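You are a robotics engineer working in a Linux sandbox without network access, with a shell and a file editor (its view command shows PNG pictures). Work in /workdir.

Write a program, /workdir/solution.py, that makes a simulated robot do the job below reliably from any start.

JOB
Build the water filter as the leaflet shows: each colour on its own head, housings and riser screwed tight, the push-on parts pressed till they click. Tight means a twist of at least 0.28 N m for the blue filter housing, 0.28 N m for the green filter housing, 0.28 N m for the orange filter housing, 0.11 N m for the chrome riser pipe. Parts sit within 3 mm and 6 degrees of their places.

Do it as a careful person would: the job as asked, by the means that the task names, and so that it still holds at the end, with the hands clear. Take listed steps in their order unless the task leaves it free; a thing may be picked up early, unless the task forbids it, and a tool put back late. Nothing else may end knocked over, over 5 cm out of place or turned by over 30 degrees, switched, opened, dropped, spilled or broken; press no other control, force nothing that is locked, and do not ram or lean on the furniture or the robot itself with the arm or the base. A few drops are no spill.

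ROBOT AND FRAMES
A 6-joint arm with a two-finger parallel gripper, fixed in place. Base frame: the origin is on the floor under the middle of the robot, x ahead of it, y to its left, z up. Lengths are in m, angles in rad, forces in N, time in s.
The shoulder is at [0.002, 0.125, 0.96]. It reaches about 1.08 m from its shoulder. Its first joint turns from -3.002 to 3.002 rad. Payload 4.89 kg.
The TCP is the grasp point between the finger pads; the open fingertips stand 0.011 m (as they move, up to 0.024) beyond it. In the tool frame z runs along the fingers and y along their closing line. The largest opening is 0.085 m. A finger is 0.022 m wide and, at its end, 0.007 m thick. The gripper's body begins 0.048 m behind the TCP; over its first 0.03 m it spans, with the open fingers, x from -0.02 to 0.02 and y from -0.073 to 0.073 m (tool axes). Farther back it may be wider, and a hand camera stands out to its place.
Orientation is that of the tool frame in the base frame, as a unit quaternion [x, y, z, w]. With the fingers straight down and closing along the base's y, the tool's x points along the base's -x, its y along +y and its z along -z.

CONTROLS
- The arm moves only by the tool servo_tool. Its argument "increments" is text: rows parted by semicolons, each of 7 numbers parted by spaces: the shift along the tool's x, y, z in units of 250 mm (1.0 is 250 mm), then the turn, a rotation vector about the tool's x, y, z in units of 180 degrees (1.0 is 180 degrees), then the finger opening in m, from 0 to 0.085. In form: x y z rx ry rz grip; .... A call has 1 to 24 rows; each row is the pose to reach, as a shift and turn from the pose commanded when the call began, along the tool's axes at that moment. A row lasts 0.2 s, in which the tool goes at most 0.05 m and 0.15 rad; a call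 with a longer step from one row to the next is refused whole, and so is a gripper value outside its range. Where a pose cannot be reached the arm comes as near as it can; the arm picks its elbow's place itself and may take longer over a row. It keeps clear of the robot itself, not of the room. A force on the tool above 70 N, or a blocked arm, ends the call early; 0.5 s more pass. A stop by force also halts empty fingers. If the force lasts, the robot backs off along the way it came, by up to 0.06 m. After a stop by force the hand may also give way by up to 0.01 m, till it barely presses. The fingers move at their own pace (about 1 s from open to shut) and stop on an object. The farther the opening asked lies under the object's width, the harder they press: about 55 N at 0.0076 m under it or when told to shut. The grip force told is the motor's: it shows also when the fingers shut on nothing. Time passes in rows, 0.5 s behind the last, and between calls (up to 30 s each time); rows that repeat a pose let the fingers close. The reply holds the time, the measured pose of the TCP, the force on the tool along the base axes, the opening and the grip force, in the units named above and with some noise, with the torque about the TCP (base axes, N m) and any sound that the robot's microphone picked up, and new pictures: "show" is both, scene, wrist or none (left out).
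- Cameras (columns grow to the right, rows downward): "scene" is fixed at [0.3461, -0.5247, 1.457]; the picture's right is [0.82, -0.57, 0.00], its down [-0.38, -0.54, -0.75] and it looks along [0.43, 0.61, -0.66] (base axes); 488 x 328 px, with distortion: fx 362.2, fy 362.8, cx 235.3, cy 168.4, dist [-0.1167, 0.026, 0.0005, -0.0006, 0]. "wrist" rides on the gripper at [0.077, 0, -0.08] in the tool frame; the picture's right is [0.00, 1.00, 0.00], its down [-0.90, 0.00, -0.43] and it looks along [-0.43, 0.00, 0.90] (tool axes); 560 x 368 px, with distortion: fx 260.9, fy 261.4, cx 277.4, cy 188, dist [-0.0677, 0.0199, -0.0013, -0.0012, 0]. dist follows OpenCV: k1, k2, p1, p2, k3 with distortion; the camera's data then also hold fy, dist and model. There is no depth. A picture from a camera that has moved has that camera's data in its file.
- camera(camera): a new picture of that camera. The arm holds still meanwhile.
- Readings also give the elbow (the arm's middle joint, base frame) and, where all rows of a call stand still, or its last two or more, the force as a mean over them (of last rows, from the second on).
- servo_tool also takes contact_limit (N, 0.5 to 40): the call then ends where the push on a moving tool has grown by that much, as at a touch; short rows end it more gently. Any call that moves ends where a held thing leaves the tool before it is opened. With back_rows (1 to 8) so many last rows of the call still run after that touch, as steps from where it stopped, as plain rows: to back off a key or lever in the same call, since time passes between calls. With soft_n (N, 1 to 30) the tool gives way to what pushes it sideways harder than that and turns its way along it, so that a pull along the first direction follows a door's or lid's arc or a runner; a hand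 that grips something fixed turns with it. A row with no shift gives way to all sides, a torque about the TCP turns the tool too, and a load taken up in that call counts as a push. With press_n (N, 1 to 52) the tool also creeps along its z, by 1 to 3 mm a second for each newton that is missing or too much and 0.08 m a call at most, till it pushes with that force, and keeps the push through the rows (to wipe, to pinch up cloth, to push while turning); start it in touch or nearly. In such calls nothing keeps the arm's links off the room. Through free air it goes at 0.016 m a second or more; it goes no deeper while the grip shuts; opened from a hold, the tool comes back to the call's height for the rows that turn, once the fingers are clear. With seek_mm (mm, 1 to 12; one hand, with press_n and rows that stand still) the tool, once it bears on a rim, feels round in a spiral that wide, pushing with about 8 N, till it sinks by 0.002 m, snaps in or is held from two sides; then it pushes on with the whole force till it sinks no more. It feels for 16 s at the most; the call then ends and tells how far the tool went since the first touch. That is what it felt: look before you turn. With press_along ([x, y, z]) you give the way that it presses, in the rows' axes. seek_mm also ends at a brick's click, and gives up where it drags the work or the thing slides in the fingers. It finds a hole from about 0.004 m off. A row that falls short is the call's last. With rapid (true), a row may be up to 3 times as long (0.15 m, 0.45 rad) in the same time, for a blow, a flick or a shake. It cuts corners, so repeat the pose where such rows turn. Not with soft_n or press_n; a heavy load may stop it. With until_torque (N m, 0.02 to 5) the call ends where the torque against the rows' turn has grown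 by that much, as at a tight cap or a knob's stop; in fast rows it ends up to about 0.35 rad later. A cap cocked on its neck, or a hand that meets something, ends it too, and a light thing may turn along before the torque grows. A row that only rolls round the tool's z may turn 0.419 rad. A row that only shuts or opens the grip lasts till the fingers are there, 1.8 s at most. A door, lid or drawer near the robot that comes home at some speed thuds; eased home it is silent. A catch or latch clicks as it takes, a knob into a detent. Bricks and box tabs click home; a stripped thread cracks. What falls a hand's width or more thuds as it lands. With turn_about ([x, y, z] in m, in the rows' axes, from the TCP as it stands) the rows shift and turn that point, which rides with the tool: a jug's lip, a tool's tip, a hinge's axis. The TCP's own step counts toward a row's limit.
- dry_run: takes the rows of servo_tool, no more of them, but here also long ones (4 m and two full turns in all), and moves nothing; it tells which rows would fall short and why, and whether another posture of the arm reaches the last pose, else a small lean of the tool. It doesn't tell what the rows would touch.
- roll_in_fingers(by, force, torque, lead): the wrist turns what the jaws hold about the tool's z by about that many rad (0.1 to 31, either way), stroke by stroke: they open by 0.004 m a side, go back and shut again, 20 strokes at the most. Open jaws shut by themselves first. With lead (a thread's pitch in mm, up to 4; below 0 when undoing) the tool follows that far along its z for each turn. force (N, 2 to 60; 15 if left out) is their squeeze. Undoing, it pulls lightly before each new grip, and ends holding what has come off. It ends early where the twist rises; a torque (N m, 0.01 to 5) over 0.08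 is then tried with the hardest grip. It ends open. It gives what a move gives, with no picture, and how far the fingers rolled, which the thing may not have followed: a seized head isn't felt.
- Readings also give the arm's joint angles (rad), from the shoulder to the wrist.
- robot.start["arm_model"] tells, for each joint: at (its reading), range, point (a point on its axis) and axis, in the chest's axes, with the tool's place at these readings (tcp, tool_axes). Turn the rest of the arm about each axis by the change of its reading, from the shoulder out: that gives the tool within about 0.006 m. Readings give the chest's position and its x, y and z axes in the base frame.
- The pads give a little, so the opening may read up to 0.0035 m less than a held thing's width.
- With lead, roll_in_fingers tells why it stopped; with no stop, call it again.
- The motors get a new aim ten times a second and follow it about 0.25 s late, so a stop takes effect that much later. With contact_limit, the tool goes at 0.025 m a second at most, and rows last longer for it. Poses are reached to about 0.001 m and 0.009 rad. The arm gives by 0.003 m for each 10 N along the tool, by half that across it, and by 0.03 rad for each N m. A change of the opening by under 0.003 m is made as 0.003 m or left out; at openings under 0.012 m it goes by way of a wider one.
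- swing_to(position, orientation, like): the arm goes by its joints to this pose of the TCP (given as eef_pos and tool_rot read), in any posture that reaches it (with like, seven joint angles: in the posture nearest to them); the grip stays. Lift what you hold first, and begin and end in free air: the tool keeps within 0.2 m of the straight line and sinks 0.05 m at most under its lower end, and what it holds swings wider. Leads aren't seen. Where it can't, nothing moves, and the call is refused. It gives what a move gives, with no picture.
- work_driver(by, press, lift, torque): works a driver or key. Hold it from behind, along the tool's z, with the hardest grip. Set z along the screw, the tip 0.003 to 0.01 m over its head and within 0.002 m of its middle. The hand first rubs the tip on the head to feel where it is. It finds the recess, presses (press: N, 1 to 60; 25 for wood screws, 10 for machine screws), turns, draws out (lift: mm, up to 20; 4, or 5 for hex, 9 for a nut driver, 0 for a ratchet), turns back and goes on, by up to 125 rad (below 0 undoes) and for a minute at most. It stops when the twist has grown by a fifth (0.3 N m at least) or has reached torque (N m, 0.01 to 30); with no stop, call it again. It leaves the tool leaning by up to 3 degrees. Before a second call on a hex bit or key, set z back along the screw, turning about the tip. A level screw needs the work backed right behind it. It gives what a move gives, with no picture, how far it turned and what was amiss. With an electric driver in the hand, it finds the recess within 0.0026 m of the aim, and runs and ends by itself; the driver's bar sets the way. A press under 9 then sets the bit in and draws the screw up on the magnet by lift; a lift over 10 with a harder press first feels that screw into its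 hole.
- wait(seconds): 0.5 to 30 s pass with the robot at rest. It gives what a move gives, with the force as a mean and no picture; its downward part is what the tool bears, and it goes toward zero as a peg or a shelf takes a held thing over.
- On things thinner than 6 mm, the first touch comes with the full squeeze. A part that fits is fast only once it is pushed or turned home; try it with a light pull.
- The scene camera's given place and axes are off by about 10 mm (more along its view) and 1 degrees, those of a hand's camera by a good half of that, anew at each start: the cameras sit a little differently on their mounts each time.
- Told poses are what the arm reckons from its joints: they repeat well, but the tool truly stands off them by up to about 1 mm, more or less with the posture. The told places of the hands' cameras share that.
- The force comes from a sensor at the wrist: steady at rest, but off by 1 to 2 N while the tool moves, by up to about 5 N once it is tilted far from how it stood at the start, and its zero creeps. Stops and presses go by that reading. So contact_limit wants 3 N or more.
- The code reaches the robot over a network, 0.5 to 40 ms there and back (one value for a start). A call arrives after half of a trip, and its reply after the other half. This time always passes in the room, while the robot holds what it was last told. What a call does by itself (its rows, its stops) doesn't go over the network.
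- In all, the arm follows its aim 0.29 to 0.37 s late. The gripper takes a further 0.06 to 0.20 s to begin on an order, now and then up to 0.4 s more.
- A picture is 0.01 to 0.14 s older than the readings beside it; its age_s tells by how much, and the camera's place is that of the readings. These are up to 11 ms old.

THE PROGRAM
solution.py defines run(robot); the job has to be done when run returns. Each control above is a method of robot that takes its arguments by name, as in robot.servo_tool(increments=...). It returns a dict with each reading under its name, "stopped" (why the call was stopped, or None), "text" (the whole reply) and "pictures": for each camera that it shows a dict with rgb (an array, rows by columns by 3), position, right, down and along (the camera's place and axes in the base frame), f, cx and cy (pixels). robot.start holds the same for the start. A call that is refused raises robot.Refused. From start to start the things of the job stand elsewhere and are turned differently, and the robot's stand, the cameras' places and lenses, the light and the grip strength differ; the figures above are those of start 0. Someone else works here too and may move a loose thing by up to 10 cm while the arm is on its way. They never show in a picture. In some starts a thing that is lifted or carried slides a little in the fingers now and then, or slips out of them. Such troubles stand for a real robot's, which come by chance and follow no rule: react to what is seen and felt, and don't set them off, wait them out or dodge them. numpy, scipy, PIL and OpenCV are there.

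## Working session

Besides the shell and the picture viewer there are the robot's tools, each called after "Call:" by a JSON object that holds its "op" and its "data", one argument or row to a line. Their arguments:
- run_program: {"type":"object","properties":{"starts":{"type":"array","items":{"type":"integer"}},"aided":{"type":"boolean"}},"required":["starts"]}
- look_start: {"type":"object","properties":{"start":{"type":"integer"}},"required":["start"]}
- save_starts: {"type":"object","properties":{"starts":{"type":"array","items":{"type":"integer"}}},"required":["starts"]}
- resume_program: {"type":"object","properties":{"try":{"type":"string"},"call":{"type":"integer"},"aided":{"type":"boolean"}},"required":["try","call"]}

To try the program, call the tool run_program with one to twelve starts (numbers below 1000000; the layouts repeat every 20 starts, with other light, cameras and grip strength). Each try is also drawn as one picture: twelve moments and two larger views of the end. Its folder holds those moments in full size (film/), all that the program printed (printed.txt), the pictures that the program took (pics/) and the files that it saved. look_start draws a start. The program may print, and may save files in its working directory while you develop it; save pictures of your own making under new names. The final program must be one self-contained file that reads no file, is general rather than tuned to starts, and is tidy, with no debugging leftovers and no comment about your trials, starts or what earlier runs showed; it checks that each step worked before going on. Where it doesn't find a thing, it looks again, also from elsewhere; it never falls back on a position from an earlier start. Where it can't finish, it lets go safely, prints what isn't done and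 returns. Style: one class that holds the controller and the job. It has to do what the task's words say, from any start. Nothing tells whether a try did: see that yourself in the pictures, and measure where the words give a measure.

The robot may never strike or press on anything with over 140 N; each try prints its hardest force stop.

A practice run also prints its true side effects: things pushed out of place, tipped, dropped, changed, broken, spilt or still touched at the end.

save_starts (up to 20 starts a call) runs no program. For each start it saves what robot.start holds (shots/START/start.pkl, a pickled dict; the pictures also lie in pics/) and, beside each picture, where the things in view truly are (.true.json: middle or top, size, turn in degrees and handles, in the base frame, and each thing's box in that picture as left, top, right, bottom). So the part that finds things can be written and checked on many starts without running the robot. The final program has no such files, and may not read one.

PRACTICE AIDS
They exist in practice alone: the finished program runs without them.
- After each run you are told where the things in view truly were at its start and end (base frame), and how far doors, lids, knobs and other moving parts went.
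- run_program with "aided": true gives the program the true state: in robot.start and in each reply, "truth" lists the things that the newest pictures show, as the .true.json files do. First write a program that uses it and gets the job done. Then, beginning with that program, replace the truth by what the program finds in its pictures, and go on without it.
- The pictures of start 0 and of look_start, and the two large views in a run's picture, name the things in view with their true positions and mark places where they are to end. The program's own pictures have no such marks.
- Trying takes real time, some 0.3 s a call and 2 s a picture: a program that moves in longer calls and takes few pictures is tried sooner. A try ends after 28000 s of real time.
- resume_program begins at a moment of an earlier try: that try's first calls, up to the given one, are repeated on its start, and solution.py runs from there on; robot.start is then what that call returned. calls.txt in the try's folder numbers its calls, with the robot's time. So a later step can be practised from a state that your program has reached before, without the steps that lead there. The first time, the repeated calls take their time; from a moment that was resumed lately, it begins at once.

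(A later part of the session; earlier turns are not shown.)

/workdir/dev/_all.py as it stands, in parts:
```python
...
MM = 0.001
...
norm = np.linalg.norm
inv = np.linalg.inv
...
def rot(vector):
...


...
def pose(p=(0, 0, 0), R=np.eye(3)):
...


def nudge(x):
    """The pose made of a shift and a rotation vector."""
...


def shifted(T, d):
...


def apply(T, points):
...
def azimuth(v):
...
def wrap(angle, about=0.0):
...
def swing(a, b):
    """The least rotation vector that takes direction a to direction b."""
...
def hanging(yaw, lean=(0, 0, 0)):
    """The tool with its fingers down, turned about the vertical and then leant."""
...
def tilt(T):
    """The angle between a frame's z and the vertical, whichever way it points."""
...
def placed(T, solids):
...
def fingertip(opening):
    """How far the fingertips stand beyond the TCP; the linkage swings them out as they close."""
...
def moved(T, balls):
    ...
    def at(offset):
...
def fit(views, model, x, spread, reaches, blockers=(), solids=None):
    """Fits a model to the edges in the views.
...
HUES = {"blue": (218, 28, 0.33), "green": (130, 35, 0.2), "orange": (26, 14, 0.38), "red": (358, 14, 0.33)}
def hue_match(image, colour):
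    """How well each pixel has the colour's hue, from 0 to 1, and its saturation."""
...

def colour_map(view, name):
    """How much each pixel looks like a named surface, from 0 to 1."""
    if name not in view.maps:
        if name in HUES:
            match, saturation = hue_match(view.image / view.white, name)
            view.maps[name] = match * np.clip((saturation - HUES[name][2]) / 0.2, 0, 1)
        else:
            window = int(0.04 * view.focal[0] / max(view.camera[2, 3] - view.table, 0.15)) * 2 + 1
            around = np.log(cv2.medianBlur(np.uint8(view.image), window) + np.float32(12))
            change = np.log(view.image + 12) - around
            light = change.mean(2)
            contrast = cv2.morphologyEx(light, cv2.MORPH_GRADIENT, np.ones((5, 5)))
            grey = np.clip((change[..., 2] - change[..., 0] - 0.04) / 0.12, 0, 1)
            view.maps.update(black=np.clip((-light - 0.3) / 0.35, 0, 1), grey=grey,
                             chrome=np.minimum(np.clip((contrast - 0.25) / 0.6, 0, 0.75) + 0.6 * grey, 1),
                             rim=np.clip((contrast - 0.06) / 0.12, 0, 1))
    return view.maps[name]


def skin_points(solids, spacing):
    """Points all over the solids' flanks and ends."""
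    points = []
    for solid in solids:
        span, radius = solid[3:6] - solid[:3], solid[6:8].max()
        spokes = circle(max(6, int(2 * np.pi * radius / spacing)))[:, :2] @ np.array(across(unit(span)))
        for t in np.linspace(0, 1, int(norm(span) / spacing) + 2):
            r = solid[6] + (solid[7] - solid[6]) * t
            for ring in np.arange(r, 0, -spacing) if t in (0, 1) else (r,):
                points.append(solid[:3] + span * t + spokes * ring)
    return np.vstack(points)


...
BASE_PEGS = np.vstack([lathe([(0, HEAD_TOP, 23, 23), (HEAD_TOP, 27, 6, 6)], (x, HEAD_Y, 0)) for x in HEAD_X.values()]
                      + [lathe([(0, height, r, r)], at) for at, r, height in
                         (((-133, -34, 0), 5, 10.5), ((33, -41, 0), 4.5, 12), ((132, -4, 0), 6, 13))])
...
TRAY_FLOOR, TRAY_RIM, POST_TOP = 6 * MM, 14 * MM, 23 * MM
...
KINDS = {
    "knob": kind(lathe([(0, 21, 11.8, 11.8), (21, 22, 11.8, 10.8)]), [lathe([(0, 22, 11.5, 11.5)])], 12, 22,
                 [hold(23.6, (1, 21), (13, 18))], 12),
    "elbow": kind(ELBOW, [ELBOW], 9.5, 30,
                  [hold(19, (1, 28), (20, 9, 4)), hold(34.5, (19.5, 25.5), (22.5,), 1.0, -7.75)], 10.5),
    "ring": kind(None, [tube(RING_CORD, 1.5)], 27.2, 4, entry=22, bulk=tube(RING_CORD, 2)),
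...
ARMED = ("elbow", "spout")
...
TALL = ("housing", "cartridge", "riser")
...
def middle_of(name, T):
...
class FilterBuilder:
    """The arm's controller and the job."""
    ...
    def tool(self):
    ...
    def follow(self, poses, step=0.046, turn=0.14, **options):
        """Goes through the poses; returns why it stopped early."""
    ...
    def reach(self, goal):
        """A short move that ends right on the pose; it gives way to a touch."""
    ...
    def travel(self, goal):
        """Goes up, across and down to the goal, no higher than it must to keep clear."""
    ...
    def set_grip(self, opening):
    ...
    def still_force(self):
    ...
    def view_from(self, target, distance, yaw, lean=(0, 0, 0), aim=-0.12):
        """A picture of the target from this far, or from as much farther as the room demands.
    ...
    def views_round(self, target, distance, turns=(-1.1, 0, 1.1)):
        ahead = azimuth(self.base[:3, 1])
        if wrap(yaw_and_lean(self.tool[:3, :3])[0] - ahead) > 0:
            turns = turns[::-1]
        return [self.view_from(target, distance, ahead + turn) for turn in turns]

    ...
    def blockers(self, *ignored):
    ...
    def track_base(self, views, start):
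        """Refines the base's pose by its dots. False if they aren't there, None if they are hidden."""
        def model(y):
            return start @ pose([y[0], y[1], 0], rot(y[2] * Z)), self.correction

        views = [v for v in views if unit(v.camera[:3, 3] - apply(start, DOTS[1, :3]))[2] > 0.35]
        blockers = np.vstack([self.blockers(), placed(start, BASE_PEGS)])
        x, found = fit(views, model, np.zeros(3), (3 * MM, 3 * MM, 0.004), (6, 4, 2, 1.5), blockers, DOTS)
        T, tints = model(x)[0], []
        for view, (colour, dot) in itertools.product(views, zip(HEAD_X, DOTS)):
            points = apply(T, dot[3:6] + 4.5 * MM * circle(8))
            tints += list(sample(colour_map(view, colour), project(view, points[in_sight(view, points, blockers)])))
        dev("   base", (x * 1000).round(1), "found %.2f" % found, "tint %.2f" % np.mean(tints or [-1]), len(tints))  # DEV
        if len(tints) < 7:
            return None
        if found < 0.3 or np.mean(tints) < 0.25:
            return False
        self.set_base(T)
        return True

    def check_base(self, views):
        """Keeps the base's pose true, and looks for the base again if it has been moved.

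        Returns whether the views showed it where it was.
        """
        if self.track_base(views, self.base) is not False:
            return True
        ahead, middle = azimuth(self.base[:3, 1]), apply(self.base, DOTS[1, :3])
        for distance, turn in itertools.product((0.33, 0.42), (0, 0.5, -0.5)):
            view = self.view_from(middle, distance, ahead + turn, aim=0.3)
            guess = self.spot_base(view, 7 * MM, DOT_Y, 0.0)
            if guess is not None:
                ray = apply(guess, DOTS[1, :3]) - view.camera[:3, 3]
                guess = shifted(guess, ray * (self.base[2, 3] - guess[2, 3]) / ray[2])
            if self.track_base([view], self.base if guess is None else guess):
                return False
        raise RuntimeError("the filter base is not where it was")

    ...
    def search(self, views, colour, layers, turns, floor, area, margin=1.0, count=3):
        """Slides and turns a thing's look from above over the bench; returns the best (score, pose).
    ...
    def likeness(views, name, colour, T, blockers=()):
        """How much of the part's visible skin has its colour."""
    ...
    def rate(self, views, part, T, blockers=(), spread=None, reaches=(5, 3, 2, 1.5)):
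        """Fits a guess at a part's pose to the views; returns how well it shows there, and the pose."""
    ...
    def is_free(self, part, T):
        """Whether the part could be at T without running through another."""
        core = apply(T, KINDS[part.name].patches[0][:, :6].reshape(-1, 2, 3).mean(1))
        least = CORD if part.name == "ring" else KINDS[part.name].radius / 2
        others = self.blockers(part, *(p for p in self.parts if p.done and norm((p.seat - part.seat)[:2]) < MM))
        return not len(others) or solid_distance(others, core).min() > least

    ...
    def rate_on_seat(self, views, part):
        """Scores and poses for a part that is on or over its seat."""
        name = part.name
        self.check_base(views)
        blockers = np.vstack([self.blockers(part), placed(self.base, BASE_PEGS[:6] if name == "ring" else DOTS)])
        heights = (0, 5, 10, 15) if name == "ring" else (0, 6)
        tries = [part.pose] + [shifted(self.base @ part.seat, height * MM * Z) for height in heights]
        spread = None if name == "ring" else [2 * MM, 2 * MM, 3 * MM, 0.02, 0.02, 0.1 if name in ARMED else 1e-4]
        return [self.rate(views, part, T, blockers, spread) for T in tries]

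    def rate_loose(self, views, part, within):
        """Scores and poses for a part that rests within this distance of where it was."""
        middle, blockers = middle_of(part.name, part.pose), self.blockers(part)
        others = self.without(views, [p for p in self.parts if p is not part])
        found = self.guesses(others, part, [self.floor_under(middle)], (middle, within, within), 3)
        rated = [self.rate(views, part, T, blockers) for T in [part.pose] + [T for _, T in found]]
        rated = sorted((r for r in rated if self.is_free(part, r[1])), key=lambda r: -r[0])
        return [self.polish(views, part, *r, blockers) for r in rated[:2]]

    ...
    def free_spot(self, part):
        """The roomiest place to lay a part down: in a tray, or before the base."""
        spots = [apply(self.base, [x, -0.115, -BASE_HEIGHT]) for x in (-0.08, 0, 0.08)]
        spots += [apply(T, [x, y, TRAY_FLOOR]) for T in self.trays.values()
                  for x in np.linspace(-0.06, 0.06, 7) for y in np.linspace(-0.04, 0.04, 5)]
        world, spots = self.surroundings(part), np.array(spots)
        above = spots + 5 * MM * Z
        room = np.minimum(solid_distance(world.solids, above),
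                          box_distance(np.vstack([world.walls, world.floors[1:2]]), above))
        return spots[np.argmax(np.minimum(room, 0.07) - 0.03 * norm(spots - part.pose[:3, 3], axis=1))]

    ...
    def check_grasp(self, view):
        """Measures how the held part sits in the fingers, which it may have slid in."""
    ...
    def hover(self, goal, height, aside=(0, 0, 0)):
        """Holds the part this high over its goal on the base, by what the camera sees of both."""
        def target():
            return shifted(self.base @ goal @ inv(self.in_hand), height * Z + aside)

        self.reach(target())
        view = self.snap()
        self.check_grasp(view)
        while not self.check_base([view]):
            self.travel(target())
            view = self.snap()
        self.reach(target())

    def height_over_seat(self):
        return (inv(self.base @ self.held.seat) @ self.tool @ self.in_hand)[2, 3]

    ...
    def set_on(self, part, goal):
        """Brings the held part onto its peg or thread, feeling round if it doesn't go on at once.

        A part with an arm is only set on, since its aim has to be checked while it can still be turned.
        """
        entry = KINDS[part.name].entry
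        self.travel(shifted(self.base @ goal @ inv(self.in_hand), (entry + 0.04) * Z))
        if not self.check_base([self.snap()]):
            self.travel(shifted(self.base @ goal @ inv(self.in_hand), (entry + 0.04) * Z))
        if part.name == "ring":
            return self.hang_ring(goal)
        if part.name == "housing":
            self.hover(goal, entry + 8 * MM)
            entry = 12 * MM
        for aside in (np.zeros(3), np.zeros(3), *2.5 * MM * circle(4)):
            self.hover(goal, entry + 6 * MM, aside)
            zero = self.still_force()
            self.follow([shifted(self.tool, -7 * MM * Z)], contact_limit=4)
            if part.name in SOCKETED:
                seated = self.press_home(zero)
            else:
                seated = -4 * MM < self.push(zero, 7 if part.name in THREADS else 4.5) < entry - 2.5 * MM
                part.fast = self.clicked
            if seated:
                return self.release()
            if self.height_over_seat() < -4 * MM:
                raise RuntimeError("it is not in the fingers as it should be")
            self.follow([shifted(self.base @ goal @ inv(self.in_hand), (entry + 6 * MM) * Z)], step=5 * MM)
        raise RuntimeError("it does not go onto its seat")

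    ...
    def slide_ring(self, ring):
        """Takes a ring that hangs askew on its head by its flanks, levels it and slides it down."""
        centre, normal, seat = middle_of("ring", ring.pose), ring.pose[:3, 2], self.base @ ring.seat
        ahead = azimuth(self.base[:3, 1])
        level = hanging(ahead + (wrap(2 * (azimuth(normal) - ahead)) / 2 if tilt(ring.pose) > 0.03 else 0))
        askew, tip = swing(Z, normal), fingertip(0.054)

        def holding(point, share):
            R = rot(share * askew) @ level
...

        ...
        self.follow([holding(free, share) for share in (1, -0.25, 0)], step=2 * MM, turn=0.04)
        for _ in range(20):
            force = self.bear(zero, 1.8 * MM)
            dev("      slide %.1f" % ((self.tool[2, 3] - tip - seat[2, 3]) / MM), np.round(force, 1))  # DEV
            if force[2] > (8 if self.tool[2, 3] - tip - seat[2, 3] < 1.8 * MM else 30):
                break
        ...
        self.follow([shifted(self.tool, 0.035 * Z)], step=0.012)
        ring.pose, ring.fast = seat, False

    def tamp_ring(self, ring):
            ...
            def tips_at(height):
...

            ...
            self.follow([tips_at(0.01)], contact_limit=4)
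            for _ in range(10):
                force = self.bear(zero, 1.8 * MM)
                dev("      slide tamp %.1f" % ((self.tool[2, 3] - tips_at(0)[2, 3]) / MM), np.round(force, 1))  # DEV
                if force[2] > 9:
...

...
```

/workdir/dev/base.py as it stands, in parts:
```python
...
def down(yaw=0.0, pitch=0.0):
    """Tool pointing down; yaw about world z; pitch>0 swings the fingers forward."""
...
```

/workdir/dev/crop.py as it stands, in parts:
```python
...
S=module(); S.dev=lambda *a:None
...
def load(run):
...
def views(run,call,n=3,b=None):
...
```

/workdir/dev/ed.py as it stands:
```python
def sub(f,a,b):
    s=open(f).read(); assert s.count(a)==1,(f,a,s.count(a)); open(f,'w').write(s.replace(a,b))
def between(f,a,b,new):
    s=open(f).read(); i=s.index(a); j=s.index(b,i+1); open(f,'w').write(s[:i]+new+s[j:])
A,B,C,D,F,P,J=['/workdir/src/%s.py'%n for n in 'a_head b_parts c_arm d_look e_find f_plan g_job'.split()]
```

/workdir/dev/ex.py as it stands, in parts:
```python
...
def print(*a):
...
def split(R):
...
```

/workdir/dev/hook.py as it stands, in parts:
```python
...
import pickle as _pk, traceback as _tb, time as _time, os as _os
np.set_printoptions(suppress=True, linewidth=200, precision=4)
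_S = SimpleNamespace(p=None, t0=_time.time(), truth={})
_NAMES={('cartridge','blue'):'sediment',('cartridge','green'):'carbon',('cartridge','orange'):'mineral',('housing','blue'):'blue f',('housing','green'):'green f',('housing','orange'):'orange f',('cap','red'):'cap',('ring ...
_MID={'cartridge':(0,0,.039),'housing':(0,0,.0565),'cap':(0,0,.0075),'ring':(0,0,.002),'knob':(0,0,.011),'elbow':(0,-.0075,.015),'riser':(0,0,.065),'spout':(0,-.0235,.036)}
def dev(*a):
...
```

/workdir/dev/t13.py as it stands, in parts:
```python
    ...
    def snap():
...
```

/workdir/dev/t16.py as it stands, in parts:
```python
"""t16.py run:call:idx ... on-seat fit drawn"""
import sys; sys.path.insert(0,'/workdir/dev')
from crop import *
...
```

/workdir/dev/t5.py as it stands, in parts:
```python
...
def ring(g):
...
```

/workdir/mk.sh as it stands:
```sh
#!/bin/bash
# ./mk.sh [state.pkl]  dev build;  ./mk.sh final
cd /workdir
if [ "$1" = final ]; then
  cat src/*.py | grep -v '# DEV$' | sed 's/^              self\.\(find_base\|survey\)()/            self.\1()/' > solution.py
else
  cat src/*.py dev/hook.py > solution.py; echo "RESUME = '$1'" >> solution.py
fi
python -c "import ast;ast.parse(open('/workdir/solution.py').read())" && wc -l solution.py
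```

```bash
cd /workdir; cat > /tmp/e.py <<'E'
import sys; sys.path.insert(0,'/workdir/dev')
from ed import *
between(B,'def colour_map','def skin_points','''def ramp(value, low, high):
    return np.clip((value - low) / (high - low), 0, 1)


def colour_map(view, name):
    """How much each pixel looks like a named surface, from 0 to 1.

    Grey is bluer than the work top and the trays, and darker than the white base.
    """
    if name not in view.maps:
        if name in HUES:
            match, saturation = hue_match(view.image / view.white, name)
            view.maps[name] = match * ramp(saturation - HUES[name][2], 0, 0.2)
        else:
            window = int(0.04 * view.focal[0] / max(view.camera[2, 3] - view.table, 0.15)) * 2 + 1
            here = np.log(view.image / view.white + 12)
            around = np.log(cv2.medianBlur(np.uint8(view.image), window) / view.white + 12)
            light, blue = (here - around).mean(2), here[..., 2] - here[..., 0]
            contrast = cv2.morphologyEx(light, cv2.MORPH_GRADIENT, np.ones((5, 5)))
            dull = ramp(np.ptp(here, axis=2), 0.5, 0.35)
            bluer = dull * ramp(blue - around[..., 2] + around[..., 0], 0.04, 0.16)
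            darker = dull * ramp(light, -0.06, -0.18) * ramp(light, -0.9, -0.6) * ramp(blue, -0.03, 0.02)
            on_white = ramp(np.ptp(around, axis=2), 0.16, 0.1)
            view.maps.update(black=ramp(light, -0.3, -0.65), grey=np.maximum(bluer, darker * on_white),
                             chrome=np.minimum(0.75 * ramp(contrast, 0.25, 0.7) + 0.6 * bluer, 1),
                             rim=ramp(contrast, 0.06, 0.18))
    return view.maps[name]


''')
between(F,'        heights = (0, 5, 10, 15)','    def rate_loose','''        heights = {"ring": (0, 5, 10, 15), "elbow": (1,), "spout": (2,)}.get(name, (0, 6))
        turns = np.linspace(-0.3, 0.3, 9) if name in ARMED else (0,)
        tries = [part.pose] + [self.base @ part.seat @ pose(height * MM * Z, rot(turn * Z))
                               for height in heights for turn in turns]
        lean = 0.05 if name == "spout" else 0.02
        spread = None if name == "ring" else [2 * MM, 2 * MM, 3 * MM, lean, lean, 0.1 if name in ARMED else 1e-4]
        rated = [self.rate(views, part, T, blockers, spread) for T in tries]
        return rated + [self.rate(views, part, max(rated, key=lambda r: r[0])[1], blockers, spread)]

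''')
sub(F,'''        return not len(others) or solid_distance''','''        if part.name != "ring" and norm((inv(self.base @ part.seat) @ T)[:2, 3]) > 8 * MM:
            others = np.vstack([others, placed(self.base, BASE_PEGS)])
        return not len(others) or solid_distance''')
sub(D,'''        if found < 0.3 or np.mean(tints) < 0.25:''','''        if found < (0.3 if np.mean(tints) > 0.25 else 0.75):''')
sub(D,'''        for distance, turn in itertools.product((0.33, 0.42), (0, 0.5, -0.5)):
            view = self.view_from(middle, distance, ahead + turn, aim=0.3)''','''        for distance, turn in itertools.product((0.33, 0.42), (0, 0.5, -0.5)):
            view = self.view_from(middle, distance, ahead + turn)''')
open(D,'a').write('''
    def approach(self, target):
        """Travels to a pose on the base and returns a view from there; goes again if the base has moved."""
        self.travel(self.base @ target)
        view = self.snap()
        if not self.check_base([view]):
            self.travel(self.base @ target)
            view = self.snap()
            self.track_base([view], self.base)
        return view
''')
sub(P,'''        spots += [apply(T, [x, y, TRAY_FLOOR]) for T in self.trays.values()
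''','''        trays = [T for name, T in self.trays.items() if name == "fittings" or part.name in TALL]
        spots += [apply(T, [x, y, TRAY_FLOOR]) for T in trays
''')
# job
between(J,'        def target():\n            return shifted(self.base @ goal @ inv(self.in_hand), height','    def height_over_seat','''        def target():
            return shifted(goal @ inv(self.in_hand), height * Z + aside)

        self.reach(self.base @ target())
        view = self.snap()
        self.check_grasp(view)
        if not self.check_base([view]):
            self.check_grasp(self.approach(target()))
        self.reach(self.base @ target())

''')
sub(J,'''        self.travel(shifted(self.base @ goal @ inv(self.in_hand), (entry + 0.04) * Z))
        if not self.check_base([self.snap()]):
            self.travel(shifted(self.base @ goal @ inv(self.in_hand), (entry + 0.04) * Z))
''','''        self.approach(shifted(goal @ inv(self.in_hand), (entry + 0.04) * Z))
''')
between(J,'        centre, normal, seat = middle_of("ring", ring.pose)','        for _ in range(20):','''        hung, seat = inv(self.base) @ ring.pose, ring.seat[:3, 3]
        centre, normal, tip = middle_of("ring", hung), hung[:3, 2], fingertip(0.054)
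        level = hanging(np.pi / 2 + (wrap(2 * azimuth(normal) - np.pi) / 2 if tilt(hung) > 0.03 else 0))

        def holding(point, share):
            R = rot(share * swing(Z, normal)) @ level
            return pose(point - (tip - 2.8 * MM) * R[:, 2], R)

        self.grip = 0.064
        self.approach(holding(centre, 1) @ pose(-0.03 * Z))
        zero = self.still_force()
        self.reach(self.base @ holding(centre, 1))
        self.set_grip(0.046)
        # Only near the top of the head's flank can the ring be tipped level without wedging.
        free = np.r_[seat[:2], max(centre[2], 11 * MM)]
        self.follow([self.base @ holding(free, share) for share in (1, -0.25, 0)], step=2 * MM, turn=0.04)
''')
sub(J,'''            dev("      slide %.1f" % ((self.tool[2, 3] - tip - seat[2, 3]) / MM), np.round(force, 1))  # DEV
            if force[2] > (8 if self.tool[2, 3] - tip - seat[2, 3] < 1.8 * MM else 30):''','''            dev("      slide %.1f" % ((self.tool[2, 3] - tip - self.base[2, 3]) / MM), np.round(force, 1))  # DEV
            if force[2] > (8 if self.tool[2, 3] - tip - self.base[2, 3] < 1.8 * MM else 30):''')
sub(J,'ring.pose, ring.fast = seat, False','ring.pose, ring.fast = self.base @ ring.seat, False')
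between(J,'        ahead = azimuth(self.base[:3, 1])\n        turn = wrap(2 * (azimuth(ring.pose','            for _ in range(10):','''        turn = wrap(2 * azimuth((inv(self.base) @ ring.pose)[:3, 2])) / 2
        self.grip = 0.0475
        for yaw in np.pi / 2 + np.array([turn, turn - np.copysign(np.pi / 2, turn)]):
            flat = ring.seat @ pose(fingertip(self.grip) * Z, hanging(yaw))
            self.approach(shifted(flat, 0.035 * Z))
            ring.pose = self.base @ ring.seat
            self.reach(self.base @ shifted(flat, 0.017 * Z))
            zero = self.still_force()
            self.follow([self.base @ shifted(flat, 0.01 * Z)], contact_limit=4)
''')
sub(J,'tips_at(0)[2, 3]','(self.base @ flat)[2, 3]')
E
python /tmp/e.py; ./mk.sh; python dev/t15.py 028_start5:201:1 028_start8:197:1 028_start17:190:1 028_start16:192:1 028_start9:204:1 028_start13:192:1 028_start2:309:1 028_start14:193:1 028_start15:161:1 028_start18:227:1 028_start19:218:1 028_start10:162:1 | cut -c1-90;  python dev/t16.py 028_start10:1411:15 028_start10:1444:15 028_start9:1440:15 028_start16:1366:15 028_start13:192:1 028_start18:227:1 028_start16:192:1 028_start17:190:1 | grep -v "   base"; cat dev/t13.py
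```

```text
1849 solution.py
['028_start5', '201', '1'] edges 0.55 like 0.62 [0.0005 0.0011 0.0067 0.0119] [array([146.
['028_start8', '197', '1'] edges 0.60 like 0.55 [0.0001 0.0007 0.0046 0.0366] [array([192.
['028_start17', '190', '1'] edges 0.47 like 0.34 [0.0002 0.0013 0.0056 0.0516] [array([123
['028_start16', '192', '1'] edges 0.53 like 0.58 [0.0004 0.0008 0.0032 0.0527] [array([121
['028_start9', '204', '1'] edges 0.60 like 0.73 [0.0004 0.0007 0.0022 0.0052] [array([185.
['028_start13', '192', '1'] edges 0.48 like 0.56 [0.0002 0.0009 0.0043 0.1125] [array([130
['028_start2', '309', '1'] edges 0.45 like 0.51 [0.0003 0.0009 0.0276 0.0357] [array([141.
['028_start14', '193', '1'] edges 0.52 like 0.32 [0.0003 0.0012 0.0062 0.0381] [array([175
['028_start15', '161', '1'] edges 0.47 like 0.64 [0.0002 0.0013 0.0069 0.0048] [array([145
['028_start18', '227', '1'] edges 0.38 like 0.51 [0.0002 0.0018 0.0142 0.0655] [array([147
['028_start19', '218', '1'] edges 0.50 like 0.67 [0.0004 0.0013 0.0036 0.0054] [array([142
['028_start10', '162', '1'] edges 0.51 like 0.57 [0.0003 0.0004 0.0108 0.0041] [array([159
  seen spout [0.7  0.54 0.49 0.45 0.43] 
['028_start10', '1411', '15'] sure 3.88 [0.5 2.2 4.6 5.8] yaw -83.3 base -77.6 [-84.0] [-78.0]
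  seen spout [0.61 0.61 0.6  0.47 0.41] 
['028_start10', '1444', '15'] sure 3.40 [0.3 0.7 0.8 8. ] yaw -85.6 base -77.6 [-86.0] [-78.0]
  seen spout [0.77 0.49 0.41 0.39 0.39] 
['028_start9', '1440', '15'] sure 4.28 [0.1 2.7 4.8 0.5] yaw -89.0 base -89.5 [-89.0] [-90.0]
  seen spout [0.91 0.9  0.88 0.75 0.68] 
['028_start16', '1366', '15'] sure 5.03 [0.3 2.3 4.4 4.4] yaw -96.7 base -101.1 [-97.0] [-101.0]
  seen elbow [0.35 0.35 0.35 0.35 0.35] 
['028_start13', '192', '1'] sure 2.17 [0.2 0.9 0.3 6.4] yaw -100.6 base -94.2 [-101.0] [-94.0]
  seen elbow [0.25 0.25 0.25 0.25 0.24] 
['028_start18', '227', '1'] sure 1.55 [0.2 1.8 0.8 3.7] yaw -106.0 base -102.2 [-108.0] [-102.0]
  seen elbow [0.4 0.4 0.4 0.4 0.4] 
['028_start16', '192', '1'] sure 2.53 [0.4 0.9 0.2 3. ] yaw -104.2 base -101.3 [-104.0] [-101.0]
  seen elbow [0.21 0.21 0.21 0.21 0.21] 
['028_start17', '190', '1'] sure 1.33 [0.2 1.3 0.3 3. ] yaw -88.4 base -91.5 [-89.0] [-91.0]
"""replay the surveys of a batch, then plan"""
import sys,time,re; sys.path.insert(0,'/workdir/dev')
from rp import *
import types
S=module(); H={}; exec(open('/workdir/dev/hook.py').read().split('def mark')[0],S.__dict__)
for s in sys.argv[2:]:
    R=Replay(f'{sys.argv[1]}_start{s}'); S._S.p=types.SimpleNamespace(log=R.log[:60]); lines=[]; S.dev=lambda *a:lines.append(' '.join(map(str,a)))
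    t=time.time(); b=S.FilterBuilder(R); b.travel=lambda T:setattr(b,'reply',nxt()); 
    def nxt():
        while R.log[R.i+1][0]!='camera': R.i+=1
        return R.log[R.i][2]
    b.follow=lambda *a,**k:None; b.set_grip=lambda *a:None
    def snap():
        b.reply=nxt(); return b.make_view(R.camera())
    b.snap=snap
    b.find_base(); b.survey(); print('start',s,'%.0fs'%(time.time()-t))
    for l in lines:
        m=re.search(r'found (\w+) (\w+) ([\d.]+) (?:at.*ERR \[(.*?)\])?',l)
        if m and 'base' not in l and (float(m[3])<1.2*S.SURE[m[1]] or (m[4] and np.linalg.norm(np.array(m[4].split(),float))>4.5)): print('  ',l[:130])
    pickle.dump({k:v for k,v in vars(b).items() if k not in ('robot','travel','follow','set_grip','snap')},open(f'/workdir/dev/sv/b{s}.pkl','wb'))
    for p in b.parts:
        if p.pose is not None and p.name!='ring':
            t0=time.time(); way=b.plan_move(p); t1=time.time()
            f=lambda w:w and '%.1f %s'%(w.total,np.round(w.family[:6],3))+(' FLOOR tilt %.0f'%np.degrees(S.tilt(w.goal)) if w.on_floor else '')
            if way is None or way.total>5 or (S.tilt(p.pose)>.3 and p.name in('elbow','housing')) or t1-t0>6: print('   plan',p.colour,p.name,'tilt %.0f'%np.degrees(S.tilt(p.pose)),f(way),'| %.1fs'%(t1-t0),flush=True)
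        p.done=True; p.pose=b.base@p.seat
```

```bash
cd /workdir; cat > dev/t17.py <<'E'
"""empty-seat scores: from the views of the knob's check and the calibration"""
import sys,re; sys.path.insert(0,'/workdir/dev')
from crop import *
for s in sys.argv[2:]:
    run=f'{sys.argv[1]}_start{s}'; t=open(f'/workdir/runs/{run}/out.txt').read()
    c=int(re.findall(r'(\d+) +\d+ +seen knob',t)[-1]); cal=int(re.findall(r'(\d+) +\d+ cal ',t)[-1]); res=[]
    for call,n in ((c,3),(cal,4)):
        b,V=views(run,call,n); b.check_base=lambda v:b.track_base(v,b.base)
        for k in (1,0,8):
            p=b.parts[k]
            if k==0 and call==c: continue
            p.pose=b.base@p.seat; res.append('%s %.2f'%(p.name,max(r[0] for r in b.rate_on_seat(V,p)))); p.pose=None
    print(s,res,flush=True)
E
(python dev/t17.py 028 2 5 8 9 10 13 > /tmp/o1 2>&1 &  python dev/t17.py 028 14 15 16 17 18 19 > /tmp/o2 2>&1; wait); cat /tmp/o1 /tmp/o2; nproc
```

```text
2 ['elbow 0.01', 'riser 0.10', 'elbow 0.06', 'knob 0.00', 'riser 0.05']
5 ['elbow 0.02', 'riser 0.09', 'elbow 0.07', 'knob 0.00', 'riser 0.05']
8 ['elbow 0.05', 'riser 0.05', 'elbow 0.02', 'knob 0.00', 'riser 0.04']
9 ['elbow 0.01', 'riser 0.07', 'elbow 0.04', 'knob 0.00', 'riser 0.03']
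10 ['elbow 0.02', 'riser 0.10', 'elbow 0.08', 'knob 0.00', 'riser 0.05']
13 ['elbow 0.02', 'riser 0.03', 'elbow 0.10', 'knob 0.00', 'riser 0.04']
14 ['elbow 0.01', 'riser 0.05', 'elbow 0.01', 'knob 0.00', 'riser 0.04']
15 ['elbow 0.01', 'riser 0.11', 'elbow 0.07', 'knob 0.00', 'riser 0.04']
16 ['elbow 0.04', 'riser 0.05', 'elbow 0.07', 'knob 0.00', 'riser 0.04']
17 ['elbow 0.02', 'riser 0.04', 'elbow 0.02', 'knob 0.00', 'riser 0.04']
18 ['elbow 0.01', 'riser 0.04', 'elbow 0.04', 'knob 0.00', 'riser 0.04']
19 ['elbow 0.02', 'riser 0.04', 'elbow 0.07', 'knob 0.00', 'riser 0.05']
2
```

```bash
cd /workdir; for g in "2 5 8" "9 10 13" "14 15 16" "17 18 19"; do (OMP_NUM_THREADS=1 timeout 560 python dev/t13.py 028 $g > "/tmp/s_${g// /_}" 2>&1 &) ; done; sleep 5; while pgrep -f t13.py >/dev/null; do sleep 5; done; cat /tmp/s_* | cut -c1-170
```

```text
start 14 63s
   plan grey elbow tilt 90 5.9 [ 0.034 90.     0.022  0.006  0.004  0.012] FLOOR tilt 90 | 12.1s
start 15 60s
   plan green housing tilt 90 0.7 [  0.054 -45.      0.097   0.      0.017   0.012] FLOOR tilt 0 | 0.3s
start 16 58s
   plan grey elbow tilt 89 7.6 [ 0.03  -1.     0.    -0.003  0.012] FLOOR tilt 90 | 4.3s
start 17 56s
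   plan grey elbow tilt 88 9.1 [ 0.034 75.     0.022  0.006  0.007  0.007] FLOOR tilt 0 | 19.9s
start 18 56s
   plan grey elbow tilt 90 11.4 [ 0.019 90.     0.004  0.     0.002  0.007] FLOOR tilt 90 | 5.3s
start 19 60s
   plan grey elbow tilt 88 5.0 [ 0.03   1.     0.    -0.003  0.012] FLOOR tilt 90 | 2.7s
start 2 62s
     found elbow grey 0.45 at [ 798 -140  741] tilt 95 ERR [-1.1  0.7 -4.4] true tilt 90 yaw -43.0
   plan grey elbow tilt 85 11.2 [ 0.03   1.     0.    -0.003  0.012] FLOOR tilt 90 | 2.7s
start 5 54s
   plan grey elbow tilt 88 4.4 [ 0.019 90.     0.004  0.     0.004  0.012] FLOOR tilt 90 | 13.9s
   plan green housing tilt 90 4.6 [  0.054 -75.      0.097  -0.006   0.006   0.012] FLOOR tilt 0 | 2.8s
   plan red cap tilt 0 5.2 [  0.018 -15.      0.013   0.006   0.01    0.012] FLOOR tilt 0 | 3.6s
start 8 52s
   plan grey elbow tilt 90 3.3 [ 0.03   1.     0.    -0.002  0.012] FLOOR tilt 90 | 3.6s
   plan green housing tilt 90 0.5 [  0.054 -45.      0.097   0.      0.017   0.012] FLOOR tilt 0 | 0.5s
start 9 52s
   plan grey elbow tilt 84 10.3 [ 0.03   1.     0.3   -0.002  0.007] FLOOR tilt 90 | 38.1s
   plan green housing tilt 90 1.7 [ 0.054 75.     0.097  0.     0.01   0.012] FLOOR tilt 0 | 0.6s
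start 10 51s
start 13 52s
   plan grey elbow tilt 90 3.3 [ 0.03  -1.    -0.3    0.002  0.012] FLOOR tilt 90 | 7.0s
```

```bash
cd /workdir; cat > dev/slides.py <<'E'
import sys,re,glob,numpy as np
for b in sys.argv[1:]:
  for f in sorted(glob.glob(f'/workdir/runs/{b}_start*/out.txt')):
    cur=None; s=f.split('start')[1].split('/')[0]; first=False
    for l in open(f):
        if '=====' in l: cur=l.split()[-1]
        if 'lifted' in l or ' grip ' in l: first=True
        if ' push ' in l: first=False
        m=re.search(r'^ *(\d+).*in hand ([\d.]+) \[(.*?)\] at.*tilt (\d+) ERR \[(.*?)\] true tilt (\d+)',l)
        if m and first and cur!='ring':
            x=np.array(m[3].split(),float); e=np.array(m[5].split(),float)
            if np.abs(x[:3]).max()>2.8 or abs(x[4])>60 or np.linalg.norm(e)>3.5 or abs(int(m[4])-int(m[6]))>4: print(b,s,m[1],cur,m[2],x[[0,1,2,4,6]],'tilt',m[4],'true',m[6],'ERR',e)
        if 'left the' in l or 'slipped' in l: print(b,s,l.strip()[:100])
E
python dev/slides.py 027 028 | cut -c1-150
```

```text
027 1 554 cartridge 0.29 [  2.2   1.8  -1.7 -65.   -0. ] tilt 4 true 2 ERR [-0.6  1.9 -1.2]
027 10 448  822 TROUBLE it slipped out of the fingers ints allow a turn about the tool's z of: [2.793, -3.3
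027 10 stopped in row 13: the held thing left the tool; the commanded pose is now the measured one
027 11 88 knob 0.57 [-2.4 -0.4  1.4 37.4  0. ] tilt 2 true 0 ERR [ 2.3  0.6 -3.5]
027 11 174 elbow 0.40 [ 0.6  1.4 -0.4 76.3  9.1] tilt 4 true 1 ERR [0.1 2.1 1. ]
027 11 1137 spout 0.42 [  2.4  -0.9  -4.5 -19.6 -30.6] tilt 1 true 3 ERR [1.1 2.  0.6]
027 11 1153 2998 TROUBLE it slipped out of the fingers 72]
027 11 stopped in row 8: the held thing left the tool; the commanded pose is now the measured one
027 12 192 elbow 0.29 [  0.3   1.2  -0.  102.7 -28.2] tilt 6 true 0 ERR [ 2.4  0.8 -0.6]
027 12 763 cartridge 0.26 [ 3.7  0.5  4.6 20.   0. ] tilt 1 true 180 ERR [ 0.8  0.  -3.5]
027 12 794 cartridge 0.40 [  3.6  -0.5  -4.1 -37.7   0. ] tilt 2 true 180 ERR [-2.1  0.8  4.9]
027 12 963 cartridge 0.42 [  4.6  -0.2  -4.  -35.7   0. ] tilt 2 true 179 ERR [-2.5  0.6  5. ]
027 12 1136 cartridge 0.40 [  3.8   0.2  -3.9 -34.2   0. ] tilt 2 true 180 ERR [-1.6  0.5  4.6]
027 12 1309 cartridge 0.43 [  4.    0.   -3.6 -34.7   0. ] tilt 2 true 180 ERR [-2.2  1.2  5.2]
027 12 1475 cartridge 0.42 [  4.   -0.   -4.  -33.9   0. ] tilt 2 true 180 ERR [-1.9  0.4  4.9]
027 12 1647 cartridge 0.42 [  4.    0.6  -4.1 -29.4   0. ] tilt 2 true 179 ERR [-1.6  1.7  5. ]
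027 12 1811 cartridge 0.42 [  3.8   0.1  -4.3 -32.5   0. ] tilt 2 true 180 ERR [-1.6  1.1  5.1]
027 12 1980 cartridge 0.43 [  4.    0.4  -3.8 -32.5   0. ] tilt 2 true 180 ERR [-1.5  0.7  4.8]
027 12 2148 cartridge 0.42 [  4.1   0.3  -3.9 -34.8   0. ] tilt 2 true 179 ERR [-1.6  1.2  5.4]
027 12 2312 cartridge 0.43 [  4.    0.1  -3.9 -36.6   0. ] tilt 2 true 180 ERR [-1.8  0.5  4.8]
027 12 2485 cartridge 0.42 [  4.6  -0.3  -3.4 -31.4   0. ] tilt 2 true 180 ERR [-1.8  0.8  5.3]
027 12 2652 cartridge 0.42 [  4.3   0.6  -3.7 -32.3   0. ] tilt 2 true 180 ERR [-2.2  0.6  4.8]
027 12 2819 cartridge 0.42 [  4.    0.3  -4.3 -33.4   0. ] tilt 2 true 180 ERR [-1.9  0.6  5.2]
027 2 712 cartridge 0.23 [  0.5  -0.8  -1.8 -19.8   0. ] tilt 1 true 180 ERR [-1.  -0.  -0.7]
027 2 744 cartridge 0.42 [  3.1  -0.1  -3.6 -38.8   0. ] tilt 2 true 180 ERR [-3.7 -0.6  3.9]
027 2 910 cartridge 0.39 [  3.6   0.8  -3.2 -40.4   0. ] tilt 2 true 179 ERR [-4.3 -0.6  3.3]
027 2 1076 cartridge 0.41 [  3.3   0.2  -3.2 -39.6   0. ] tilt 2 true 180 ERR [-4.  -0.6  3.4]
027 2 1236 cartridge 0.42 [  3.7  -0.6  -3.3 -40.6   0. ] tilt 2 true 180 ERR [-4.1 -1.   3.4]
027 2 1401 cartridge 0.41 [  3.8   0.7  -3.5 -37.7   0. ] tilt 2 true 180 ERR [-4.1 -0.8  3.6]
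027 2 1561 cartridge 0.40 [  3.6  -0.2  -3.6 -42.1   0. ] tilt 2 true 180 ERR [-3.8 -0.6  4. ]
027 2 1722 cartridge 0.30 [  3.4  -0.4  -8.  -34.5   0. ] tilt 2 true 180 ERR [-4.3 -0.9  3.7]
027 2 1888 cartridge 0.32 [-0.5  0.1  0.7  2.4  0. ] tilt 0 true 180 ERR [-0.6 -0.6 -5. ]
027 2 2116 cartridge 0.42 [  3.6  -1.3  -3.5 -39.4   0. ] tilt 2 true 180 ERR [-4.6 -0.3  3.5]
027 2 2271 cartridge 0.41 [  3.4   0.3  -3.2 -41.2   0. ] tilt 2 true 179 ERR [-3.9 -1.   3.7]
027 2 2440 cartridge 0.44 [  3.6   0.2  -3.1 -38.6   0. ] tilt 2 true 180 ERR [-4.1 -0.9  3.2]
027 2 2604 cartridge 0.42 [  3.8  -0.6  -3.4 -38.    0. ] tilt 2 true 179 ERR [-3.6 -0.4  3.2]
027 2 2764 cartridge 0.43 [  3.1  -0.6  -3.1 -39.3   0. ] tilt 2 true 179 ERR [-4.  -1.2  3.9]
027 5 704 cartridge 0.19 [  0.6   0.9  -1.2 -12.3   0. ] tilt 1 true 179 ERR [-2.1 -0.1  1.4]
027 5 734 cartridge 0.36 [ 1.2  0.5 -0.6 15.8 -0. ] tilt 1 true 180 ERR [-2.6  0.6  2.1]
027 5 905 cartridge 0.38 [  3.6  -0.1  -2.6 -51.1   0. ] tilt 3 true 180 ERR [-3.9  0.5  3.8]
027 5 1072 cartridge 0.40 [  3.    0.8  -2.3 -47.7   0. ] tilt 3 true 180 ERR [-3.5 -0.1  3.4]
027 5 1239 cartridge 0.39 [  3.2   0.4  -2.2 -48.9   0. ] tilt 3 true 180 ERR [-3.8 -0.   3.5]
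027 5 1403 cartridge 0.41 [  3.1   0.6  -3.  -51.2   0. ] tilt 3 true 180 ERR [-3.4  0.   4.2]
027 5 1562 cartridge 0.40 [  3.6  -0.1  -2.5 -42.2   0. ] tilt 2 true 180 ERR [-3.7  0.5  3.6]
027 5 1721 cartridge 0.38 [  3.   -0.1  -2.8 -49.4   0. ] tilt 3 true 180 ERR [-3.2 -0.5  4.1]
027 5 1891 cartridge 0.36 [  3.3   1.   -2.9 -45.7   0. ] tilt 3 true 180 ERR [-3.2 -0.1  4. ]
027 5 2057 cartridge 0.40 [  3.2  -0.3  -2.5 -50.1   0. ] tilt 3 true 180 ERR [-3.4  0.2  4.1]
027 5 2228 cartridge 0.34 [ 1.  -0.  -0.5 14.5 -0. ] tilt 1 true 180 ERR [-2.1  0.1  1.9]
027 5 2400 cartridge 0.35 [ 1.1  0.3 -0.7 14.1 -0. ] tilt 1 true 180 ERR [-2.3  0.4  1.8]
027 5 2564 cartridge 0.39 [  3.3   0.7  -2.8 -52.    0. ] tilt 3 true 180 ERR [-4.   0.3  3.6]
027 5 2736 cartridge 0.31 [ 0.9 -0.6 -0.6 12.3 -0. ] tilt 1 true 180 ERR [-2.2  0.2  1.8]
027 6 85 knob 0.54 [-2.3  0.2  1.6 10.5 -0. ] tilt 1 true 0 ERR [ 2.9 -0.8 -2.9]
027 7 494 cartridge 0.18 [  0.1   1.5  -0.9 -19.3  -0. ] tilt 1 true 179 ERR [-0.9  2.   0.4]
027 7 527 cartridge 0.42 [  4.5   1.1  -4.1 -31.2   0. ] tilt 2 true 179 ERR [-4.   2.2  5.4]
027 7 683 cartridge 0.40 [  4.6   1.1  -3.3 -38.    0. ] tilt 2 true 180 ERR [-4.9  1.6  5.1]
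027 7 844 cartridge 0.42 [  4.6   0.8  -3.3 -36.4   0. ] tilt 2 true 179 ERR [-4.5  2.3  4.4]
027 7 1011 cartridge 0.42 [  4.5   0.9  -3.7 -37.6   0. ] tilt 2 true 179 ERR [-4.6  1.4  5.4]
027 7 1163 cartridge 0.40 [  4.5   1.9  -3.6 -37.9   0. ] tilt 2 true 179 ERR [-4.3  2.1  4.8]
027 7 1322 cartridge 0.42 [  4.7   1.4  -3.7 -35.5   0. ] tilt 2 true 179 ERR [-4.6  1.8  5.1]
027 7 1488 cartridge 0.40 [  4.4   1.3  -3.5 -38.8   0. ] tilt 2 true 180 ERR [-4.   1.8  4.8]
027 7 1640 cartridge 0.43 [  4.5   0.8  -3.2 -36.5   0. ] tilt 2 true 180 ERR [-4.3  2.   5.3]
027 7 1794 cartridge 0.42 [  4.3   1.4  -3.6 -40.3   0. ] tilt 2 true 179 ERR [-4.2  2.3  4.6]
027 7 1953 cartridge 0.42 [  4.4   1.2  -3.8 -36.5   0. ] tilt 2 true 179 ERR [-4.2  2.4  4.6]
027 7 2114 cartridge 0.42 [  3.7   1.2  -4.2 -34.3   0. ] tilt 2 true 179 ERR [-4.1  1.5  5.2]
027 7 2272 cartridge 0.40 [ 5.5  1.5 -2.8  0.7  0. ] tilt 1 true 178 ERR [-4.1  1.5  5.3]
027 7 2428 cartridge 0.37 [  4.8   1.6  -3.  -10.7   0. ] tilt 1 true 178 ERR [-4.2  1.7  5.1]
027 8 140 elbow 0.41 [  1.7  -1.1   4.   12.4 144.3] tilt 1 true 1 ERR [-0.9 -0.4  0.3]
028 16 231 elbow 0.12 [ -1.2  -0.1  -4.  -29.2 -19.8] tilt 2 true 1 ERR [ 3.1 -1.4 -2.2]
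028 2 172 elbow 0.31 [-2.60e+00 -1.00e-01  3.30e+00  1.42e+02  3.36e+01] tilt 8 true 1 ERR [-0.8  1.4 -2.8]
028 9 1305 cap 0.57 [ -2.8  -0.8   3.3 164.1   0. ] tilt 9 true 0 ERR [ 3.2 -0.3 -3. ]
```

```bash
cd /workdir; cat > dev/t18.py <<'E'
"""collect upright in-hand views -> dev/sv/hand.pkl"""
import sys,re; sys.path.insert(0,'/workdir/dev')
from crop import *
H={}; exec(open('/workdir/dev/hook.py').read().split('def dev')[0].replace('np.set_print','#'),S.__dict__)
out=[]
for f in sorted(glob.glob('/workdir/runs/027_start*/out.txt')+glob.glob('/workdir/runs/028_start*/out.txt')):
    run=f.split('/')[-2]; cur=None; first=False
    for l in open(f):
        if '=====' in l: k=int(l.split()[3]); cur=l.split()[-1]; n=0
        if ' grip ' in l: first=True
        m=re.search(r'^ *(\d+).*in hand ([\d.]+) \[(.*?)\] at \[(.*?)\] tilt (\d+) ERR \[(.*?)\] true tilt (\d+) yaw (\S+)',l)
        if m and first and cur!='ring' and int(m[7])<=1 and n<2:
            first=False; n+=1; b,V=views(run,int(m[1]),1); p=b.parts[k]; L,_=load(run); v=V[0]
            at=np.array(m[4].split(),float)/1e3; c=[t for t in L[v.call][2].get('truth',[]) if S._NAMES[p.name,p.colour] in t['name']]
            centre=min(c,key=lambda t:np.linalg.norm(at-t['centre']))['centre'] if c else None
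            if centre is None or np.linalg.norm(centre-at)>.01: continue
            R=S.rot(np.radians(float(m[8]))*S.Z); T=S.pose(centre-R@S._MID[p.name],R); del v.rgb; v.image=np.float16(v.image)
            out.append((run,v.call,k,v,T,dict(vars(b))))
pickle.dump(out,open('/workdir/dev/sv/hand.pkl','wb')); import collections; print(collections.Counter(o[5]['parts'][o[2]].name for o in out))
E
python dev/t18.py
```

```text
Counter({'cartridge': 35, 'elbow': 26, 'cap': 26, 'housing': 25, 'riser': 8, 'spout': 6, 'knob': 2})
```

```bash
cd /workdir; cat > dev/t19.py <<'E'
import sys,itertools,collections; sys.path.insert(0,'/workdir/dev')
from crop import *
D=pickle.load(open('/workdir/dev/sv/hand.pkl','rb')); MM=1e-3
def check(b,view,part,width,in_hand,sp,pitches,bar):
    shape=S.KINDS[part.name]; down=-view.tool[2,:3]
    pads=S.pose((S.fingertip(width)-6*MM)*S.Z,S.rot(np.arctan2(down[0],down[2])*S.Y))
    spread=(sp[0]*MM,sp[1]*MM,sp[2]*MM,.004,sp[3],.004,.05 if part.name in S.ARMED else 1e-4); bl=b.blockers(*b.parts)
    model=lambda y:(view.tool@pads@S.nudge(y)@S.inv(pads)@in_hand@S.pose(R=S.rot(y[6]*S.Z)),b.correction)
    def attempt(slide,pitch):
        x,found=S.fit([view],model,[0,0,slide,0,pitch,0,0],spread,(8,5,3,2,1.5),bl,shape.edges)
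        return found*b.likeness([view],part.name,part.colour,model(x)[0])/(bar[0] if slide else 1)/(bar[1] if pitch else 1),x
    s,x=max((attempt(a,p) for a,p in itertools.product((0,5*MM),pitches)),key=lambda a:a[0])
    return model(x)[0]
cfgs=eval(sys.argv[1]); res=collections.defaultdict(list); rng=np.random.default_rng(0)
for run,call,k,v,T,st in D[::2]:
    b=S.FilterBuilder.__new__(S.FilterBuilder); vars(b).update(st); p=b.parts[k]; v.image=np.float32(v.image); v.maps={}
    for slide in (0,4):
        e=rng.normal(0,.6*MM,3)+slide*MM*S.Z; ih=S.inv(v.tool)@S.shifted(T,e)
        for i,c in enumerate(cfgs):
            P=check(b,v,p,v.opening,ih,*c); res[p.name,slide,i].append(np.linalg.norm((P-T)[:2,3])/MM)
for i,c in enumerate(cfgs):
    print(c)
    for slide in (0,4): print('  slide',slide,'; '.join('%s %.1f/%.1f'%(n,np.median(r),np.max(r)) for (n,s,j),r in sorted(res.items()) if s==slide and j==i))
E
export OMP_NUM_THREADS=1; (timeout 570 python dev/t19.py "[((1.5,1.5,1.5,.03),(0,.12,-.12),(1.3,1.3)),((.3,1,.6,.01),(0,.12,-.12),(1.2,1.7))]" > /tmp/o1 2>&1 & timeout 570 python dev/t19.py "[((.3,1,.6,.005),(0,),(1.2,1.7)),((.15,1,.5,.005),(0,),(1.2,1.7)),((.3,1,.3,.005),(0,),(1.1,1.7)),((.5,1,.5,.01),(0,),(1.1,1.7))]" > /tmp/o2 2>&1; wait); cat /tmp/o1 /tmp/o2
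```

```text
((1.5, 1.5, 1.5, 0.03), (0, 0.12, -0.12), (1.3, 1.3))
  slide 0 cap 1.6/1.9; cartridge 1.2/2.3; elbow 1.5/3.3; housing 1.4/3.4; riser 0.9/1.3; spout 1.8/1.9
  slide 4 cap 1.4/3.2; cartridge 1.1/2.0; elbow 1.5/3.4; housing 1.2/2.5; riser 1.0/2.5; spout 1.5/2.1
((0.3, 1, 0.6, 0.01), (0, 0.12, -0.12), (1.2, 1.7))
  slide 0 cap 1.0/1.5; cartridge 1.0/2.2; elbow 1.2/2.3; housing 1.1/2.1; riser 0.9/1.2; spout 0.5/0.7
  slide 4 cap 1.1/2.0; cartridge 1.0/1.8; elbow 1.1/2.2; housing 1.2/2.4; riser 0.7/1.0; spout 1.0/1.3
((0.3, 1, 0.6, 0.005), (0,), (1.2, 1.7))
  slide 0 cap 1.0/1.5; cartridge 1.0/1.8; elbow 1.2/2.3; housing 1.1/2.1; riser 0.9/1.1; spout 0.5/0.7
  slide 4 cap 1.1/2.0; cartridge 1.0/1.8; elbow 1.0/2.1; housing 1.1/2.2; riser 0.7/1.7; spout 1.0/1.2
((0.15, 1, 0.5, 0.005), (0,), (1.2, 1.7))
  slide 0 cap 0.9/1.6; cartridge 0.9/1.7; elbow 1.1/2.3; housing 0.9/1.9; riser 0.9/1.0; spout 0.7/0.9
  slide 4 cap 0.9/2.0; cartridge 0.8/1.7; elbow 0.8/2.1; housing 0.9/1.7; riser 0.8/1.6; spout 1.0/1.2
((0.3, 1, 0.3, 0.005), (0,), (1.1, 1.7))
  slide 0 cap 1.0/1.8; cartridge 1.1/2.7; elbow 1.2/2.3; housing 1.0/2.2; riser 0.9/1.1; spout 1.2/1.6
  slide 4 cap 1.5/2.2; cartridge 1.1/1.8; elbow 1.0/2.1; housing 1.2/2.2; riser 0.9/1.3; spout 1.1/1.2
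((0.5, 1, 0.5, 0.01), (0,), (1.1, 1.7))
  slide 0 cap 1.3/3.1; cartridge 1.2/2.4; elbow 1.4/2.3; housing 1.1/2.3; riser 0.9/1.2; spout 0.5/0.7
  slide 4 cap 1.6/2.1; cartridge 1.0/1.9; elbow 1.1/2.3; housing 1.3/2.3; riser 1.0/1.4; spout 0.9/1.3
```

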